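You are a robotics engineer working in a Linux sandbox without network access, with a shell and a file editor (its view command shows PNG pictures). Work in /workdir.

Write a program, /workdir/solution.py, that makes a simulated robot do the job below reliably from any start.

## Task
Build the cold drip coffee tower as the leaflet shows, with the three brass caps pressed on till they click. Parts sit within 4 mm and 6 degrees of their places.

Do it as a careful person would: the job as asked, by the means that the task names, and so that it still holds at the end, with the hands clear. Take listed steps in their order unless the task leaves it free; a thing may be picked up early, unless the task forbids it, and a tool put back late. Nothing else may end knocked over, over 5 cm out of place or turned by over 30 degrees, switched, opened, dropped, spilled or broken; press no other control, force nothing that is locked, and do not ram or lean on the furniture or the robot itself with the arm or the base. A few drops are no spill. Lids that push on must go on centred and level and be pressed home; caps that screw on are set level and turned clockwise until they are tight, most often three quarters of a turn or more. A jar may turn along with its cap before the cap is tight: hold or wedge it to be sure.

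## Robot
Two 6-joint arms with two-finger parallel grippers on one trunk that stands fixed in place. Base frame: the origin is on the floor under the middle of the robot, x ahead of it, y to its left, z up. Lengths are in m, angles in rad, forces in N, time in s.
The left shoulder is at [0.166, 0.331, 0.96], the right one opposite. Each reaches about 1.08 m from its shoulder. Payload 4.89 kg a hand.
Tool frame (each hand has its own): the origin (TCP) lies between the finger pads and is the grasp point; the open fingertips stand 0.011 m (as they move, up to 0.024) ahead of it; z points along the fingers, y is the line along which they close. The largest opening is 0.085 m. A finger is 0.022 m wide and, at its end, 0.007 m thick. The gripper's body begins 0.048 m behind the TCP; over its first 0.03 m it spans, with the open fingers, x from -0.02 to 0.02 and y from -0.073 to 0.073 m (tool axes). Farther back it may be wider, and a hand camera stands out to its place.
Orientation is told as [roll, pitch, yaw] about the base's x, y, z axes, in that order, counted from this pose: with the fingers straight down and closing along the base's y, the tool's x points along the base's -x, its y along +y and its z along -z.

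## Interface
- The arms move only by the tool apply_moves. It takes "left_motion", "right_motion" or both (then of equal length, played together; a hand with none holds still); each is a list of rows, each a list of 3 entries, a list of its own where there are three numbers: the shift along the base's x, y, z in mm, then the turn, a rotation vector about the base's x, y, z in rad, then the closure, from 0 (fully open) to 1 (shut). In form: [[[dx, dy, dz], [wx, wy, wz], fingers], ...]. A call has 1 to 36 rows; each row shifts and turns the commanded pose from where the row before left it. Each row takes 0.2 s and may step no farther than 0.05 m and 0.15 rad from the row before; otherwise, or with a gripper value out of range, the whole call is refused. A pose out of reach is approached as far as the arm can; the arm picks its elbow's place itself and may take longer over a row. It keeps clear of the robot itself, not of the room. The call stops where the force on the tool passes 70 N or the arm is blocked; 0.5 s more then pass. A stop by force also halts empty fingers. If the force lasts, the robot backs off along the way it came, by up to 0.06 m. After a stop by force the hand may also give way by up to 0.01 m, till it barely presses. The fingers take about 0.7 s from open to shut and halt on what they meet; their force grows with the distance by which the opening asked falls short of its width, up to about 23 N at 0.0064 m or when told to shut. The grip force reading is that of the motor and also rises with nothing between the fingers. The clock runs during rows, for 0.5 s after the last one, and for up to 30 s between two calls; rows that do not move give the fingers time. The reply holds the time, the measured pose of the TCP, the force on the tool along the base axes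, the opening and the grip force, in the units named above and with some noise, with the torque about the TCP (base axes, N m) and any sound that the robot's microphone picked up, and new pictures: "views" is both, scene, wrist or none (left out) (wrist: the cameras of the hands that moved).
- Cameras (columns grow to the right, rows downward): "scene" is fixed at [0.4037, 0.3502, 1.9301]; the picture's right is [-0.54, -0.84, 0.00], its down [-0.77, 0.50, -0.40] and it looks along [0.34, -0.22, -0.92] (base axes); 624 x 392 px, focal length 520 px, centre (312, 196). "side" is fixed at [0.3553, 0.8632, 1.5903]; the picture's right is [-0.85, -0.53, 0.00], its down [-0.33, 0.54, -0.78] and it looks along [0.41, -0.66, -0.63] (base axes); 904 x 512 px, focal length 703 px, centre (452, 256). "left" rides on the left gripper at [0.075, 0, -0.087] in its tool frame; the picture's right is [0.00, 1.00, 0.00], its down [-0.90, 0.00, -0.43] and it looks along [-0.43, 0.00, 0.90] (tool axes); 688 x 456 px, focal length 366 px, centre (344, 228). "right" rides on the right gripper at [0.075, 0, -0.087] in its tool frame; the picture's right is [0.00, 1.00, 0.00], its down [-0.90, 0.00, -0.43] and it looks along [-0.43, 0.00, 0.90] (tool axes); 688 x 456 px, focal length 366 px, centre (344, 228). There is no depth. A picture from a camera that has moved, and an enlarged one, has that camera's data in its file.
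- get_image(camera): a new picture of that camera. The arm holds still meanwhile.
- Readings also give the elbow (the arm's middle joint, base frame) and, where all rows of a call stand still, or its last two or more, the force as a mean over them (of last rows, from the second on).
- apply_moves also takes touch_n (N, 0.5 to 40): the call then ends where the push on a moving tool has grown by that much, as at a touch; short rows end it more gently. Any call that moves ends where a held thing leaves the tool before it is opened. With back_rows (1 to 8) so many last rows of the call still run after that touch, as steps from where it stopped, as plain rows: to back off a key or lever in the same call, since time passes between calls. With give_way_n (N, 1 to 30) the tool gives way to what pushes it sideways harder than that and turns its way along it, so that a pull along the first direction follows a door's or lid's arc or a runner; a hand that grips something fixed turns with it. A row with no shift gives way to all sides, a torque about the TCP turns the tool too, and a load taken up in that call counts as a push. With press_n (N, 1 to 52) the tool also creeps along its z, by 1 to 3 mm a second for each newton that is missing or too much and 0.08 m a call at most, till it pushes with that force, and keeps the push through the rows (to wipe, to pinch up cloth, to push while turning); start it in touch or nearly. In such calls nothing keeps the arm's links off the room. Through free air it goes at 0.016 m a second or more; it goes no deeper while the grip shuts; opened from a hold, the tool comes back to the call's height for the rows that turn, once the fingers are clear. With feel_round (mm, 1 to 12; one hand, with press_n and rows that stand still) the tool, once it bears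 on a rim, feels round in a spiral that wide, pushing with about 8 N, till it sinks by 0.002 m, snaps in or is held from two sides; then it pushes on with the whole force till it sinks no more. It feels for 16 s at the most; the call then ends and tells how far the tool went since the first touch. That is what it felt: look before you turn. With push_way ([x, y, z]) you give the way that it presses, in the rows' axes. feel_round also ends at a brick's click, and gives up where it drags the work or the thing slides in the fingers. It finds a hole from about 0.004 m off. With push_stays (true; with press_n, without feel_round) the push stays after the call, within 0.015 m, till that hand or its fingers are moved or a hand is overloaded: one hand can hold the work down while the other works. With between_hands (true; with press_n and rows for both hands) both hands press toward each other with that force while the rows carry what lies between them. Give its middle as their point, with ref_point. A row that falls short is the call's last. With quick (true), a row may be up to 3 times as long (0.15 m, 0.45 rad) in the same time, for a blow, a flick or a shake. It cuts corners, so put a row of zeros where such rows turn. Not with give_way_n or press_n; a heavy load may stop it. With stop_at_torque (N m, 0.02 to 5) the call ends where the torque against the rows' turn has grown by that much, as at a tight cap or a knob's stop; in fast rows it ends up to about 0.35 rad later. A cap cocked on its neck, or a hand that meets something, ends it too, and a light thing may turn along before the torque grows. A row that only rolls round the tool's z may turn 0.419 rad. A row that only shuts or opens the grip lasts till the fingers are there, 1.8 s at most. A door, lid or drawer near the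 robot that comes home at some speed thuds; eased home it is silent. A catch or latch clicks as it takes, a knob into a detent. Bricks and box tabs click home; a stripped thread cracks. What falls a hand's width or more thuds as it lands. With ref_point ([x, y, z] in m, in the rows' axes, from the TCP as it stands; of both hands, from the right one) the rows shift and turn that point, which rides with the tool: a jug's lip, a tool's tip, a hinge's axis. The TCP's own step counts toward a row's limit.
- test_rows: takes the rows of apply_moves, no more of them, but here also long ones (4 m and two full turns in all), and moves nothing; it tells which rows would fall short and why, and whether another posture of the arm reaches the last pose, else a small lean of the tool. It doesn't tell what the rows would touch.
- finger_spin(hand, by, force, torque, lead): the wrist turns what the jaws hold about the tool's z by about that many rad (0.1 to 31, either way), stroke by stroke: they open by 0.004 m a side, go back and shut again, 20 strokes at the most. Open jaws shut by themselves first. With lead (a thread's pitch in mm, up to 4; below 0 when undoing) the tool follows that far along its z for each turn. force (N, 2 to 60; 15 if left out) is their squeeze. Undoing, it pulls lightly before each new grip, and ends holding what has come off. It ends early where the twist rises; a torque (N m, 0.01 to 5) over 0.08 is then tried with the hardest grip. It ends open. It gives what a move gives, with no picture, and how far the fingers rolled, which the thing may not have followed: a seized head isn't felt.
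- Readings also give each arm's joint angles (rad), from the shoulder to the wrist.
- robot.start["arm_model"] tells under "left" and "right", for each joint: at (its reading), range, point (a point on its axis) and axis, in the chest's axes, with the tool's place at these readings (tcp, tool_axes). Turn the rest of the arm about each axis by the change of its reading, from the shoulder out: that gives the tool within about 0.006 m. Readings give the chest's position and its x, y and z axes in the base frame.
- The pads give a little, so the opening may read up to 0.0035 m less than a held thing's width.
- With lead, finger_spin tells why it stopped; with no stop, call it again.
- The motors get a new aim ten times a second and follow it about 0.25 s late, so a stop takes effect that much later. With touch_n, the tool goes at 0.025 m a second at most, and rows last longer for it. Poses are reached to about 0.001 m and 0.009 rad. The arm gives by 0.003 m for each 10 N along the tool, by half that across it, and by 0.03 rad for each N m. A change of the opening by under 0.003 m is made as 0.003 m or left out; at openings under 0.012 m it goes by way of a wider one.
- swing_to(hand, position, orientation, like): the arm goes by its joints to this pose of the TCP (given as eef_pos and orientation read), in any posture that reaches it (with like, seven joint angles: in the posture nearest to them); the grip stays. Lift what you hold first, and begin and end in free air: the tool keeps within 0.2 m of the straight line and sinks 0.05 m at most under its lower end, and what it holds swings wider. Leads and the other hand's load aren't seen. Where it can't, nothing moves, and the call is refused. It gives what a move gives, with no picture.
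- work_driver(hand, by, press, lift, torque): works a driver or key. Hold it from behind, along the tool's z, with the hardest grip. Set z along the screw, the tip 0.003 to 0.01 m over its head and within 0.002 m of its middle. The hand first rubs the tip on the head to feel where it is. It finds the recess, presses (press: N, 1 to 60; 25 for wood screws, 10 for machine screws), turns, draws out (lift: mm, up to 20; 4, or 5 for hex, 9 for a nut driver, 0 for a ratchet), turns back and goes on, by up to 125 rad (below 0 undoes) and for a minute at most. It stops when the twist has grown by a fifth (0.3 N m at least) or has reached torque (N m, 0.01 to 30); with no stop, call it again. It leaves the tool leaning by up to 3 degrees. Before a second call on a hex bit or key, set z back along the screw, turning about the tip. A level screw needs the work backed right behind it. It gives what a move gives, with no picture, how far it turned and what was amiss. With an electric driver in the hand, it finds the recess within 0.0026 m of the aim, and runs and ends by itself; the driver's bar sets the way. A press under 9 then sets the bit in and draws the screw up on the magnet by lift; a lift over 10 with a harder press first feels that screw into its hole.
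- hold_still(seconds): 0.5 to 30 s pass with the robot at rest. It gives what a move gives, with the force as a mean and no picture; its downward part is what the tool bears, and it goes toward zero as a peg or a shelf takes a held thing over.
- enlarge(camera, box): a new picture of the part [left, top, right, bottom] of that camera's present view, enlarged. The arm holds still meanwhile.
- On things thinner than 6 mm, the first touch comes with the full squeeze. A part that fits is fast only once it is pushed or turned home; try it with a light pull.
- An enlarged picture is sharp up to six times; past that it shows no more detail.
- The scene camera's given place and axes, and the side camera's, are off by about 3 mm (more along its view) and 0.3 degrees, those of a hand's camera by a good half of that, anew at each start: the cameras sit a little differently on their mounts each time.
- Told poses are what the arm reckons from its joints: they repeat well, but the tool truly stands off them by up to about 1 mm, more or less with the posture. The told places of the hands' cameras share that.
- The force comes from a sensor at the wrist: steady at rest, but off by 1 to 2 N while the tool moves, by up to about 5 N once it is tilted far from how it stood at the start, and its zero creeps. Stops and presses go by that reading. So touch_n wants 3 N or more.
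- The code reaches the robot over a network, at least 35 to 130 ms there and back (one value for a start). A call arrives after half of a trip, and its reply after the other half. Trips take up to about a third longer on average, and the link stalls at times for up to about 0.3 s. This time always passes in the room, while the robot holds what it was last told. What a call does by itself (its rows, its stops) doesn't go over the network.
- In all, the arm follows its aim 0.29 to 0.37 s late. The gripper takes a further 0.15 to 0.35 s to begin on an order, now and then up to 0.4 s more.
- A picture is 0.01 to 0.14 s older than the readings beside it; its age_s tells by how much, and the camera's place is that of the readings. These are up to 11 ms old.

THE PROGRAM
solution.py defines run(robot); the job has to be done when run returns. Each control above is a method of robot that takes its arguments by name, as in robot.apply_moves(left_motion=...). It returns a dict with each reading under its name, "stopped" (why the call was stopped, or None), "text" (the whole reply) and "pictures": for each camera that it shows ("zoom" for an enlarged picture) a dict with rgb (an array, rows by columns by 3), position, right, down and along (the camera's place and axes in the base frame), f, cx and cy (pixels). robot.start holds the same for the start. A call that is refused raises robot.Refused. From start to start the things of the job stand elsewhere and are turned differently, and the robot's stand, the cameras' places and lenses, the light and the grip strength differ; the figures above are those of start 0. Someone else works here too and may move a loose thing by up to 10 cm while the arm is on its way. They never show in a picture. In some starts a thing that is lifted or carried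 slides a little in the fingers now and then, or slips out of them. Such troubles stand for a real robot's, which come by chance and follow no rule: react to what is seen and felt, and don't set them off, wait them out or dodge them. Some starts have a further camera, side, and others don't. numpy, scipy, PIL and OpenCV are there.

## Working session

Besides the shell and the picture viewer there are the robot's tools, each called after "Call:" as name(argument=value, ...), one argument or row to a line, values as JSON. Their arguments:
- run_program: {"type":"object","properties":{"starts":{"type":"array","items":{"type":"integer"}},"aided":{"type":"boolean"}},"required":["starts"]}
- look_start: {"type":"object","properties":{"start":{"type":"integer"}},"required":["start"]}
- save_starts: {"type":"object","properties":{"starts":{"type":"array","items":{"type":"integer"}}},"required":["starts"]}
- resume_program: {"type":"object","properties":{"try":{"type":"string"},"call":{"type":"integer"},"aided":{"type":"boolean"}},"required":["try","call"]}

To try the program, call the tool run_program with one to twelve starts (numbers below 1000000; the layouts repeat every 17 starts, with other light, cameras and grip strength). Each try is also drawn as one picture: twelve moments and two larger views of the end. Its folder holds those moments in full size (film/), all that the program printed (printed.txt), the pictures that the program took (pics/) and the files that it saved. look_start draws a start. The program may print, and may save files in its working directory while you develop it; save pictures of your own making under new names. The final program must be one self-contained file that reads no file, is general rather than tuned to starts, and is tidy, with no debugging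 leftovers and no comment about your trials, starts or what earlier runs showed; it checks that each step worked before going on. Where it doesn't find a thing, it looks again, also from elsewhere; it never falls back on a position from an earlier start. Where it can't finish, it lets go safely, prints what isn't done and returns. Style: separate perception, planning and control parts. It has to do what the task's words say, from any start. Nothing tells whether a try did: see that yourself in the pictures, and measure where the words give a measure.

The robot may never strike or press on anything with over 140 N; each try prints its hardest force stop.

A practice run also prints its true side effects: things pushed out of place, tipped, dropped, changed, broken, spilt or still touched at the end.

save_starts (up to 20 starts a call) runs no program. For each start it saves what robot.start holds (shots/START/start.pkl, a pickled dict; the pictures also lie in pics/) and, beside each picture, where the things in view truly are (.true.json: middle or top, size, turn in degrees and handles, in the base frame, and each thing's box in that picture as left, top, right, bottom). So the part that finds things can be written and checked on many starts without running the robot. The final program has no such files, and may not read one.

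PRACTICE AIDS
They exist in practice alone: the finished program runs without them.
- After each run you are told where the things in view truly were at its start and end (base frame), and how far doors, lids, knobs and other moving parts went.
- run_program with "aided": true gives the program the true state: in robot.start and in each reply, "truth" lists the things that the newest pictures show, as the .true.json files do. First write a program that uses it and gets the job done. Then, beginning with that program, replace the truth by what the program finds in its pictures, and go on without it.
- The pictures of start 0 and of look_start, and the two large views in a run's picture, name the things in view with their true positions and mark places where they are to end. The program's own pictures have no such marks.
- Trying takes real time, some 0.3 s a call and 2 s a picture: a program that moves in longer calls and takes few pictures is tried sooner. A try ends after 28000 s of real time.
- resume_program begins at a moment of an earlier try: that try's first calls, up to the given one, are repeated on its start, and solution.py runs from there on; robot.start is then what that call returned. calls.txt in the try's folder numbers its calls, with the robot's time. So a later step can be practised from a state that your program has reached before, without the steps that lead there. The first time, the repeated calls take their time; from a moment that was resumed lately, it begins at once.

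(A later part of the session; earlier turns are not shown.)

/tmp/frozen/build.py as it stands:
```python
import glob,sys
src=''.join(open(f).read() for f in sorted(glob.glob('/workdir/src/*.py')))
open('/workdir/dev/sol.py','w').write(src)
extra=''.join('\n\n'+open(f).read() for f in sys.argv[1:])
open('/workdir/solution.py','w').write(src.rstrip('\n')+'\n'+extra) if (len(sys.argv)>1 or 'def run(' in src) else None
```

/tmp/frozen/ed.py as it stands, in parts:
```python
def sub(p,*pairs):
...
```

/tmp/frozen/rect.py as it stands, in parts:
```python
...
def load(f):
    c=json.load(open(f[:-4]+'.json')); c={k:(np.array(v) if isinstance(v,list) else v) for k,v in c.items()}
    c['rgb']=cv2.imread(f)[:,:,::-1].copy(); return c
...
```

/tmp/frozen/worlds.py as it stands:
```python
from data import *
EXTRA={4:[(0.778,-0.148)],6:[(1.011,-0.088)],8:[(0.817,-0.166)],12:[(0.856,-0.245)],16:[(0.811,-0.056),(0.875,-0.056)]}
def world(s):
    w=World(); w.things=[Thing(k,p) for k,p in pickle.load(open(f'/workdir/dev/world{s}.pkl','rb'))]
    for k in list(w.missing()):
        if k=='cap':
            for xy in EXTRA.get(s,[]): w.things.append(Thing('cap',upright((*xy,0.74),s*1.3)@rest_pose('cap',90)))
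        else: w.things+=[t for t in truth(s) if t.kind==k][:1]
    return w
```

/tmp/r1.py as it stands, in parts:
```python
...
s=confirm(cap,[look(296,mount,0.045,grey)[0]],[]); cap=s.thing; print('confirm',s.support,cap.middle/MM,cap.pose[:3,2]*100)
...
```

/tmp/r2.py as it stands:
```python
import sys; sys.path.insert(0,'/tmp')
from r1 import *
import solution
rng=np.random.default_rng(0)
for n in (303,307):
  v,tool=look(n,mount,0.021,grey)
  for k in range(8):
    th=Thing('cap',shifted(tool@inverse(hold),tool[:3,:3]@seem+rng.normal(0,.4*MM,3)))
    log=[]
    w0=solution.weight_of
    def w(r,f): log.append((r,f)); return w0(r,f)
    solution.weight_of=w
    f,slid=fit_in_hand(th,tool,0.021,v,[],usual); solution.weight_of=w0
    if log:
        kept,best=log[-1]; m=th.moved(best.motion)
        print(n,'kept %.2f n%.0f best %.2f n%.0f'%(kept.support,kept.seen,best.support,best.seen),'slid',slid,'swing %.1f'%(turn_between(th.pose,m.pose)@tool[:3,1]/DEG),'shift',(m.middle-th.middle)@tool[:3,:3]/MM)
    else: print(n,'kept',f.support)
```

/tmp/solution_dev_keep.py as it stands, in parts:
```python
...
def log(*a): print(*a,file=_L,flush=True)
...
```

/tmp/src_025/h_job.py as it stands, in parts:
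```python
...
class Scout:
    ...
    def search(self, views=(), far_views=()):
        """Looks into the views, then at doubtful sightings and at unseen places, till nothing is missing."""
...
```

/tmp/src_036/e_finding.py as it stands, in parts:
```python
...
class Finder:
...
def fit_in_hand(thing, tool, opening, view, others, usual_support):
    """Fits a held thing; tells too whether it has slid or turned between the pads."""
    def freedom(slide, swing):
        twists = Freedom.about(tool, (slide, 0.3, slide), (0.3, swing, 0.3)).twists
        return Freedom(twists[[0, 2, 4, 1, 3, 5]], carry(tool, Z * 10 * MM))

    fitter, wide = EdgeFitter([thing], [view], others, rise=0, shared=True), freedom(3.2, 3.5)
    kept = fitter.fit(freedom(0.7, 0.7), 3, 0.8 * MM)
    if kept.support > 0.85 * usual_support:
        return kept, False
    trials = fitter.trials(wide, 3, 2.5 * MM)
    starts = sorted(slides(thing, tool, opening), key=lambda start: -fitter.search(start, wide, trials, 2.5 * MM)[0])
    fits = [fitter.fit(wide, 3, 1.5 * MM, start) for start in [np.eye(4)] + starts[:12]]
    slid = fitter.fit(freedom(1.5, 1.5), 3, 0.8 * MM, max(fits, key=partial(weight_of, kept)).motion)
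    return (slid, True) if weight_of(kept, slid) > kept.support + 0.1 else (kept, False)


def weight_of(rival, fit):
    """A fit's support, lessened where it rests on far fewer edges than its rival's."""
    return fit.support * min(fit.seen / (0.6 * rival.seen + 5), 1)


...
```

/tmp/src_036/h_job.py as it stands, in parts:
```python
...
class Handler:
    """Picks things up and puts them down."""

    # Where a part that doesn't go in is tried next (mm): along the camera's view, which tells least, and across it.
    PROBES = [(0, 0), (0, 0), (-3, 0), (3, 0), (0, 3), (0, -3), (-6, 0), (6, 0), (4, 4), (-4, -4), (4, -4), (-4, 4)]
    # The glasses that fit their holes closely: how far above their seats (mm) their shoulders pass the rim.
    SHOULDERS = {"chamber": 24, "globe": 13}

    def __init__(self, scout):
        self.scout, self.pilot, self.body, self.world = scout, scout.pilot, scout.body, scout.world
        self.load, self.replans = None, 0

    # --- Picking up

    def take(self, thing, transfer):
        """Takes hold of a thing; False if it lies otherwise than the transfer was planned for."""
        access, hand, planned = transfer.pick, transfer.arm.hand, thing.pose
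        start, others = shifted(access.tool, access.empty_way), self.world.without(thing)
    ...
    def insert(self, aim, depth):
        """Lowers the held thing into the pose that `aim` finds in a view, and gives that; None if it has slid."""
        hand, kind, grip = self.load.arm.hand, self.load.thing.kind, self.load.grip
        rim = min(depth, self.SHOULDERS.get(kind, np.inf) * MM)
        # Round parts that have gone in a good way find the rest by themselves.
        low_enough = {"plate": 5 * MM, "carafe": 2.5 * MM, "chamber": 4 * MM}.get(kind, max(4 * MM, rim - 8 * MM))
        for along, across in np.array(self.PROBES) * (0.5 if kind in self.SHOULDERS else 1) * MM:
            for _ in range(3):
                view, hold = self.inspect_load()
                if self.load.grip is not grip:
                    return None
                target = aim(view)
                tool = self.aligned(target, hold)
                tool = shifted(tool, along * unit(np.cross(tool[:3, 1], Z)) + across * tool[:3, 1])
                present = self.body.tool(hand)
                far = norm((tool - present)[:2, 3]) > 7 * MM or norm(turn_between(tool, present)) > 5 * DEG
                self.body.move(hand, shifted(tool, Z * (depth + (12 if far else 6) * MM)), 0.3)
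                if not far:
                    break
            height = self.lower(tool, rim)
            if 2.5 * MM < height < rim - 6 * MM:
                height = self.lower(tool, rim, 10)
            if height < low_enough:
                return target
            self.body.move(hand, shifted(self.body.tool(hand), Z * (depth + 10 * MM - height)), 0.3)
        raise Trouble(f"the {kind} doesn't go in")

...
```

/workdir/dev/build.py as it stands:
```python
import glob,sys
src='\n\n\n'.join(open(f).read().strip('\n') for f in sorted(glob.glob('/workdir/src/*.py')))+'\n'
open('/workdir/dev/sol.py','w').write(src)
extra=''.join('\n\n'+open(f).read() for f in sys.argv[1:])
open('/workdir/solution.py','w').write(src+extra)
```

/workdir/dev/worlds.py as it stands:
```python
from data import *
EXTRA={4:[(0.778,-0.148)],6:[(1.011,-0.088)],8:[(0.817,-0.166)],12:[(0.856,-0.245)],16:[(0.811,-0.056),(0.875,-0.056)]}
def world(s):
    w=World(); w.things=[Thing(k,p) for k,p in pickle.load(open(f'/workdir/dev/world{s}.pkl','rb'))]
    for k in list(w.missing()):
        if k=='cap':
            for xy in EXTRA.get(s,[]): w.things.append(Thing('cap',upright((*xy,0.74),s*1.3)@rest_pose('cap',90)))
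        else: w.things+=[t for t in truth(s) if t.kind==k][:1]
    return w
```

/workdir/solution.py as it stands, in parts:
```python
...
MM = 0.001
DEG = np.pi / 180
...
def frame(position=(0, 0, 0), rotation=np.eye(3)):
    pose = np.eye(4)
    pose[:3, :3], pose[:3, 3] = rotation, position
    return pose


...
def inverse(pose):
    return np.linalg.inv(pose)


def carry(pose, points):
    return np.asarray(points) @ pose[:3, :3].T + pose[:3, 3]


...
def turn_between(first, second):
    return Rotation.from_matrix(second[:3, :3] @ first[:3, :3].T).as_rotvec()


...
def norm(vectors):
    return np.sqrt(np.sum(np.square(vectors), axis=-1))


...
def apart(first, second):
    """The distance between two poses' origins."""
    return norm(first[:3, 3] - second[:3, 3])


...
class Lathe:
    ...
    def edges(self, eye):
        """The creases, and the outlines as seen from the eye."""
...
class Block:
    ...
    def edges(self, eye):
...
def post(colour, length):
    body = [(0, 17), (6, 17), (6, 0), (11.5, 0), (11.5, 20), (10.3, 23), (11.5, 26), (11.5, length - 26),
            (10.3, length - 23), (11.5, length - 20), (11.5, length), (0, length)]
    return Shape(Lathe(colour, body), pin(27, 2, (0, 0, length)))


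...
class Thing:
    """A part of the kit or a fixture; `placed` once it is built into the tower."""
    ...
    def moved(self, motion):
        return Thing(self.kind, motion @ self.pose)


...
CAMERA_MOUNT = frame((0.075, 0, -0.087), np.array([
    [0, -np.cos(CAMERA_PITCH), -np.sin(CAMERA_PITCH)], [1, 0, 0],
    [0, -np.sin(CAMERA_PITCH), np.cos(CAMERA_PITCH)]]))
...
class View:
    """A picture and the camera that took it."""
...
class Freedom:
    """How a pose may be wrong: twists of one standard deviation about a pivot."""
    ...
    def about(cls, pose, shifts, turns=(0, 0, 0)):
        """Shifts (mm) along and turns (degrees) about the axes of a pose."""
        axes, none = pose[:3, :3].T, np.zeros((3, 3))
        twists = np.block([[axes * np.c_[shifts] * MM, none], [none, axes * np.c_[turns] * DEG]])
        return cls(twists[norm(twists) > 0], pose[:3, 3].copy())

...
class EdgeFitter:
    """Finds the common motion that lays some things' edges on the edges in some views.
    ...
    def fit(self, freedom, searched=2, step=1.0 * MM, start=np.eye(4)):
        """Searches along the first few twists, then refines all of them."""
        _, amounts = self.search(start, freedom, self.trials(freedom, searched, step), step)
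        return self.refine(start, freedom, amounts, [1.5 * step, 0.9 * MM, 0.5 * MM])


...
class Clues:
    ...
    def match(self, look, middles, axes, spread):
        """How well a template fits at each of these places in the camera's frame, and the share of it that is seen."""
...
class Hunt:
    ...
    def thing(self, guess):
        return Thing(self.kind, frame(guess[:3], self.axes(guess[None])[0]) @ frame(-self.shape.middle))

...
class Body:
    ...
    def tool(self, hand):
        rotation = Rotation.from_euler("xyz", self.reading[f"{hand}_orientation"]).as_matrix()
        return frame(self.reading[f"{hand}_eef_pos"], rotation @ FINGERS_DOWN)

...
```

```bash
cd /workdir; cat > /tmp/e37.py <<'E'
import sys; sys.path.insert(0,'dev')
from ed import sub
sub('src/e_finding.py',
("""    slid = fitter.fit(freedom(1.5, 1.5), 3, 0.8 * MM, max(fits, key=partial(weight_of, kept)).motion)
    return (slid, True) if weight_of(kept, slid) > kept.support + 0.1 else (kept, False)


def weight_of(rival, fit):
    \"\"\"A fit's support, lessened where it rests on far fewer edges than its rival's.\"\"\"
    return fit.support * min(fit.seen / (0.6 * rival.seen + 5), 1)
""","""    # A cap shows so few edges that a fit may seem better merely by hiding the faint ones behind the fingers.
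    weight = partial(weight_of, max(kept.seen, 5) if thing.kind == "cap" else 0.6 * kept.seen + 5)
    slid = fitter.fit(freedom(1.5, 1.5), 3, 0.8 * MM, max(fits, key=weight).motion)
    return (slid, True) if weight(slid) > kept.support + 0.1 else (kept, False)


def weight_of(edges_needed, fit):
    \"\"\"A fit's support, lessened where it rests on too few edges.\"\"\"
    return fit.support * min(fit.seen / edges_needed, 1)
"""))
sub('src/h_job.py',
("""    SHOULDERS = {"chamber": 24, "globe": 13}
""","""    SHOULDERS = {"chamber": 24, "globe": 13}
    # How far above their seats (mm) parts count as put in.  A cap pulled off its pin again might lift the post.
    LOW_ENOUGH = {"plate": 5, "carafe": 2.5, "chamber": 4, "cap": 9.5}
"""),
("""        # Round parts that have gone in a good way find the rest by themselves.
        low_enough = {"plate": 5 * MM, "carafe": 2.5 * MM, "chamber": 4 * MM}.get(kind, max(4 * MM, rim - 8 * MM))
""","""        # Other parts that have gone in a good way find the rest by themselves.
        low_enough = self.LOW_ENOUGH.get(kind, max(4, rim / MM - 8)) * MM
"""))
E
python /tmp/e37.py && python dev/build.py && grep -n "weight_of" solution.py
cat > /tmp/r3.py <<'E'
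import sys,glob,pickle,json,re; sys.path.insert(0,'/workdir')
import solution
from solution import *
from PIL import Image
np.set_printoptions(precision=1,suppress=True,linewidth=200)
T=[]
for lf in sorted(glob.glob('/workdir/runs/0[23]*/log.txt')):
    if not re.search(r'SLID \S+ cap',open(lf).read()): continue
    d=lf[:-7]; recs=pickle.load(open(d+'recs.pkl','rb'))
    for r in recs:
        if r['tag']!='SLID' or r['parts'][-1][0]!='cap': continue
        hand=re.match('[a-z]+',r['name']).group(); best=None
        k=int(r['name'][len(hand):]); f=[x for x in sorted(glob.glob(d+'pics/*_%s.png'%hand)) if '/000_' not in x][k-1]
        p=json.load(open(f[:-3]+'json')); p['rgb']=np.array(Image.open(f).convert('RGB'))
        cam=frame(p['position'],Rotation.from_matrix(np.c_[p['right'],p['down'],p['along']]).as_matrix()); tool=cam@inverse(CAMERA_MOUNT)
        assert apart(cam,r['camera'])<6*MM
        v=View(p,r['camera'],r['blockers'],r['grey']); th=Thing(*r['parts'][-1]); others=[Thing(*o) for o in r['others']]
        kept=EdgeFitter([th],[v],others,rise=0,shared=True).fit(Freedom(Freedom.about(tool,(.7,.3,.7),(.3,.7,.3)).twists[[0,2,4,1,3,5]],carry(tool,Z*10*MM)),3,.8*MM)
        ft,slid=fit_in_hand(th,tool,0.021,v,others,10); m=th.moved(ft.motion); o=th.moved(r['motion'])
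        print(d.split('/')[-2],r['name'],'kept %.2f n%.0f'%(kept.support,kept.seen),'now',slid,'%.2f n%.0f'%(ft.support,ft.seen),'swing now %.1f was %.1f'%(turn_between(th.pose,m.pose)@tool[:3,1]/DEG,turn_between(th.pose,o.pose)@tool[:3,1]/DEG),'differs %.1f'%(norm(m.position-o.position)/MM),flush=True)
E
python /tmp/r3.py > /tmp/r3.txt 2>&1 & sed -i 's/def w(r,f): log.append((r,f))/def w(r,f): log.append((Fit(np.eye(4),0,r),f))/' /tmp/r2.py; sed -i 's/range(8)/range(12)/' /tmp/r2.py; python /tmp/r2.py | tail -24; wait; cat /tmp/r3.txt
```

```text
1255:    weight = partial(weight_of, max(kept.seen, 5) if thing.kind == "cap" else 0.6 * kept.seen + 5)
1260:def weight_of(edges_needed, fit):
303 kept 0.00 n37 best 0.59 n31 slid False swing -4.2 shift [ 0.3 -0.3  1.4]
303 kept 0.00 n37 best 0.54 n32 slid False swing -2.8 shift [-0.1 -0.3  1.6]
303 kept 0.00 n38 best 0.46 n38 slid False swing -30.1 shift [-8.1  0.1 12.2]
303 kept 0.00 n37 best 0.58 n31 slid False swing -4.4 shift [-0.1 -0.2  1. ]
303 kept 0.00 n37 best 0.55 n31 slid False swing -4.4 shift [-0.4 -0.2  0.5]
303 kept 0.00 n37 best 0.58 n31 slid False swing -4.4 shift [ 0.1 -0.2  1. ]
303 kept 0.00 n38 best 0.53 n40 slid False swing -0.3 shift [-4.1  0.1  7.4]
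303 kept 0.00 n37 best 0.63 n30 slid False swing -12.5 shift [-1.4 -0.5  4. ]
303 kept 0.00 n37 best 0.54 n32 slid False swing -4.1 shift [ 0.6 -0.3  1.3]
303 kept 0.00 n37 best 0.57 n31 slid False swing -4.3 shift [-0.  -0.2  1.1]
303 kept 0.00 n37 best 0.46 n31 slid False swing -28.1 shift [-0.2 -0.6  1.2]
303 kept 0.00 n37 best 0.54 n32 slid False swing -4.2 shift [ 0.5 -0.3  1.4]
307 kept 0.00 n37 best 0.63 n30 slid False swing -14.4 shift [-2.1 -0.7  4.1]
307 kept 0.5885576838696516
307 kept 0.5321855453300209
307 kept 0.00 n38 best 0.48 n39 slid False swing -2.2 shift [-3.6  0.2  8.4]
307 kept 0.5356608250000703
307 kept 0.00 n37 best 0.44 n34 slid False swing -2.9 shift [-4.   0.2  8.6]
307 kept 0.00 n37 best 0.55 n33 slid False swing -29.4 shift [ 0.3 -0.8  1.2]
307 kept 0.562612638295333
307 kept 0.00 n37 best 0.64 n32 slid False swing -4.2 shift [ 0.7 -0.2  1.4]
307 kept 0.00 n37 best 0.61 n30 slid False swing -14.1 shift [-2.5 -0.8  3.9]
307 kept 0.5360155690009731
307 kept 0.00 n38 best 0.61 n30 slid False swing -13.8 shift [-2.3 -0.8  4.4]
021_start5 left88 kept 0.73 n25 now False 0.73 n25 swing now 0.1 was 0.8 differs 0.3
023_start19 right36 kept 0.09 n29 now True 0.26 n30 swing now 58.3 was 1.5 differs 9.9
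023_start23 left56 kept 0.49 n45 now True 0.72 n46 swing now 0.9 was 1.0 differs 0.2
023_start27 left60 kept 0.67 n26 now False 0.67 n26 swing now 0.0 was 9.6 differs 3.5
Traceback (most recent call last):
  File "/tmp/r3.py", line 16, in <module>
    assert apart(cam,r['camera'])<6*MM
           ^^^^^^^^^^^^^^^^^^^^^^^^^^^
AssertionError
```

```bash
cd /workdir; python - <<'E'
s=open('/tmp/r3.py').read()
s=s.replace("f=[x for x in sorted(glob.glob(d+'pics/*_%s.png'%hand)) if '/000_' not in x][k-1]",
"F=[x for x in sorted(glob.glob(d+'pics/*_%s.png'%hand)) if '/000_' not in x]; C=[(abs(i-k+1),x) for i,x in enumerate(F) if norm(np.array(json.load(open(x[:-3]+'json'))['position'])-r['camera'][:3,3])<6*MM]\n        if not C: print(d,'no picture'); continue\n        f=min(C)[1]")
open('/tmp/r3.py','w').write(s)
E
python /tmp/r3.py
```

```text
021_start5 left88 kept 0.73 n25 now False 0.73 n25 swing now 0.1 was 0.8 differs 0.3
023_start19 right36 kept 0.09 n29 now True 0.26 n30 swing now 58.3 was 1.5 differs 9.9
023_start23 left56 kept 0.49 n45 now True 0.72 n46 swing now 0.9 was 1.0 differs 0.2
023_start27 left60 kept 0.67 n26 now False 0.67 n26 swing now 0.0 was 9.6 differs 3.5
025_start15 right39 kept 0.72 n36 now False 0.72 n36 swing now -0.0 was 14.8 differs 5.0
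026_start30 left67 kept 0.62 n39 now False 0.62 n39 swing now 0.0 was 0.1 differs 1.1
027_start38 right29 kept 0.65 n38 now False 0.65 n38 swing now 0.0 was -0.0 differs 2.0
027_start48 right31 kept 0.51 n27 now True 0.71 n27 swing now 2.3 was 41.9 differs 12.8
027_start48 right40 kept 0.39 n33 now True 0.55 n32 swing now 13.2 was 31.2 differs 3.1
027_start48 right41 kept 0.61 n31 now False 0.61 n31 swing now -0.1 was -1.7 differs 0.4
028_start59 right30 kept 0.70 n27 now False 0.70 n27 swing now 0.1 was 20.6 differs 12.5
032_start62 right25 kept 0.29 n48 now True 0.72 n49 swing now 44.9 was 44.7 differs 1.3
033_start77 right29 kept 0.60 n38 now False 0.60 n38 swing now 0.1 was -0.1 differs 2.5
```

```bash
cd /workdir; mkdir -p /tmp/old36; cp /tmp/solution_036.py /tmp/old36/solution.py; sed "s#sys.path.insert(0,'/workdir')#sys.path.insert(0,'/tmp/old36')#" /tmp/r3.py > /tmp/r4.py; cd /tmp; python /tmp/r4.py; cd /workdir; grep -n -B6 -A14 "SLID right31 cap" runs/027_start48/log.txt | cut -c1-160;  grep -n -B5 -A12 "SLID right30 cap" runs/028_start59/log.txt | cut -c1-160
```

```text
021_start5 left88 kept 0.73 n25 now False 0.73 n25 swing now 0.1 was 0.8 differs 0.3
023_start19 right36 kept 0.09 n29 now True 0.26 n30 swing now 58.3 was 1.5 differs 9.9
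023_start23 left56 kept 0.49 n45 now True 0.72 n46 swing now 0.9 was 1.0 differs 0.2
023_start27 left60 kept 0.67 n26 now False 0.67 n26 swing now 0.0 was 9.6 differs 3.5
025_start15 right39 kept 0.72 n36 now False 0.72 n36 swing now -0.0 was 14.8 differs 5.0
026_start30 left67 kept 0.62 n39 now False 0.62 n39 swing now 0.0 was 0.1 differs 1.1
027_start38 right29 kept 0.65 n38 now False 0.65 n38 swing now 0.0 was -0.0 differs 2.0
027_start48 right31 kept 0.51 n27 now True 0.71 n27 swing now 2.3 was 41.9 differs 12.8
027_start48 right40 kept 0.39 n33 now True 0.55 n32 swing now 13.2 was 31.2 differs 3.1
027_start48 right41 kept 0.61 n31 now False 0.61 n31 swing now -0.1 was -1.7 differs 0.4
028_start59 right30 kept 0.70 n27 now False 0.70 n27 swing now 0.1 was 20.6 differs 12.5
032_start62 right25 kept 0.29 n48 now True 0.72 n49 swing now 44.9 was 44.7 differs 1.3
033_start77 right29 kept 0.60 n38 now False 0.60 n38 swing now 0.1 was -0.1 differs 2.5
220-  plan cap [ 719.5 -343.3  751. ] r-68/h22/5.6
221-      pre c0.97 right28 cap 1 d [-1.2  0.6  0. ] w0.3 sup 0.78 n 0 lean 90.0 
222-      grasp right29 cap 1 d [-0.1  0.5  0. ] w0.0 sup 0.71 n 66 lean 90.0 
223-    shut #283 22.0 30.1
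224-      fit_illusion right29 cap 1 d [ 1.6  0.1 -1.1] w0.0 sup 0.77 n 66 lean 90.0 
225-      hand right30 cap 1 d [-0.1 -0.1 -0.3] w0.2 sup 0.74 n 38 lean 89.8 
226:      SLID right31 cap 1 d [ 3.8 -1.  11.4] w41.9 sup 0.95 n 47 lean 41.8 
227-      fit_bearers right31 cap 5 d [0.2 0.7 0. ] w0.1 sup 0.74 n 369 lean 0.0 
228-      fit_bearers right31 short post 1 d [-0.  -0.2  0. ] w0.0 sup 0.65 n 89 lean 0.0 
229-      hand right32 cap 1 d [ 0.9 -0.1 -0.2] w0.1 sup 0.94 n 47 lean 0.4 
230-      fit_bearers right32 cap 5 d [0.1 0.9 0. ] w0.2 sup 0.85 n 103 lean 0.0 
231-      fit_bearers right32 short post 1 d [0. 0. 0.] w0.0 sup 0.00 n 0 lean 0.0 
232-  !! #292 the right hand didn't arrive (None)
233-  !! #294 the right hand didn't arrive (None)
234-      hand right33 cap 1 d [-0.2  0.1 -0.8] w0.2 sup 0.87 n 47 lean 55.0 
235-    #301 t=788 {'touch_n': 5} | stopped in row 11 (right hand): touch {} F [1.0, 1.7, 0.5] z 768.5
236-    lowered to -1.7 lateral [0.9 0.8]
237-      verify right34 cap 1 d [ 3.2 -0.9  0.1] w1.7 sup 0.52 n 56 lean 55.1 
238-  look [865.3  38.7 762.3] 104 ('right35', array([ 748.4, -164.8,  928.5])) {}
239-      verify right35 base 1 d [-0.7 -1.1  0. ] w0.0 sup 0.60 n 175 lean 0.0 
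240-  look [814.1 125.4 981.5] 30 ('left63', array([ 740.1,  125.5, 1187.3])) {}
205-  plan cap [673.5  51.2 751. ] r-68/h22/5.6
206-      pre c0.97 right28 cap 1 d [ 0.1  0.1 -0. ] w0.6 sup 0.82 n 0 lean 90.0 
207-      grasp right29 cap 1 d [0.4 0.2 0. ] w0.1 sup 0.85 n 67 lean 90.0 
208-    shut #265 22.1 29.4
209-      fit_illusion right29 cap 1 d [ 0.6  0.2 -0.4] w0.0 sup 0.88 n 67 lean 90.0 
210:      SLID right30 cap 1 d [10.6  2.4 -6.3] w20.6 sup 0.77 n 52 lean 69.5 
211-      hand right31 cap 1 d [0.  0.1 0. ] w0.0 sup 0.65 n 52 lean 0.3 
212-      fit_bearers right31 plate 4 d [0.1 0.  0. ] w0.0 sup 0.89 n 72 lean 0.0 
213-      fit_bearers right31 short post 1 d [0. 0. 0.] w0.0 sup 0.00 n 0 lean 0.0 
214-    #273 t=674 {'touch_n': 5} | stopped in row 21 (right hand): touch {} F [0.4, 2.4, 0.8] z 1061.0
215-    lowered to -3.1 lateral [-0.3 -0.8]
216-    #274 t=679 {'touch_n': 18} | stopped in row 20 (right hand): touch {} F [0.4, 2.2, 2.4] z 1060.3
217-    #277 t=692 {'touch_n': 34} | stopped in row 26 (right hand): touch {} F [0.0, 2.9, 4.2] z 1047.9
218-    #278 t=697 {'touch_n': 40} | stopped in row 23 (right hand): touch {} F [-0.1, 2.4, 4.8] z 1047.4
219-      verify right32 cap 1 d [0.4 0.6 0. ] w0.0 sup 0.78 n 67 lean 0.0 
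220-STEP cap 0 #281 t=702 real=1328 cpu=69
221-  plan cap [ 816.3 -153.2  751. ] r90/h15/4.8
222-      pre c0.97 right33 cap 1 d [0.9 0.4 0. ] w0.3 sup 0.74 n 0 lean 90.0 
```

```bash
cd /workdir; python dev/build.py; diff /tmp/solution_036.py solution.py; awk 'length>120' solution.py | wc -l; python -c "import solution"; grep -n "open(\|truth\|pickle" solution.py | head; cp solution.py /tmp/solution_037.py; cp -r src /tmp/src_037
```

```text
1254,1255c1254,1257
<     slid = fitter.fit(freedom(1.5, 1.5), 3, 0.8 * MM, max(fits, key=partial(weight_of, kept)).motion)
<     return (slid, True) if weight_of(kept, slid) > kept.support + 0.1 else (kept, False)
---
>     # A cap shows so few edges that a fit may seem better merely by hiding the faint ones behind the fingers.
>     weight = partial(weight_of, max(kept.seen, 5) if thing.kind == "cap" else 0.6 * kept.seen + 5)
>     slid = fitter.fit(freedom(1.5, 1.5), 3, 0.8 * MM, max(fits, key=weight).motion)
>     return (slid, True) if weight(slid) > kept.support + 0.1 else (kept, False)
1258,1260c1260,1262
< def weight_of(rival, fit):
<     """A fit's support, lessened where it rests on far fewer edges than its rival's."""
<     return fit.support * min(fit.seen / (0.6 * rival.seen + 5), 1)
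---
> def weight_of(edges_needed, fit):
>     """A fit's support, lessened where it rests on too few edges."""
>     return fit.support * min(fit.seen / edges_needed, 1)
2465a2468,2469
>     # How far above their seats (mm) parts count as put in.  A cap pulled off its pin again might lift the post.
>     LOW_ENOUGH = {"plate": 5, "carafe": 2.5, "chamber": 4, "cap": 9.5}
2585,2586c2589,2590
<         # Round parts that have gone in a good way find the rest by themselves.
<         low_enough = {"plate": 5 * MM, "carafe": 2.5 * MM, "chamber": 4 * MM}.get(kind, max(4 * MM, rim - 8 * MM))
---
>         # Other parts that have gone in a good way find the rest by themselves.
>         low_enough = self.LOW_ENOUGH.get(kind, max(4, rim / MM - 8)) * MM
0
```

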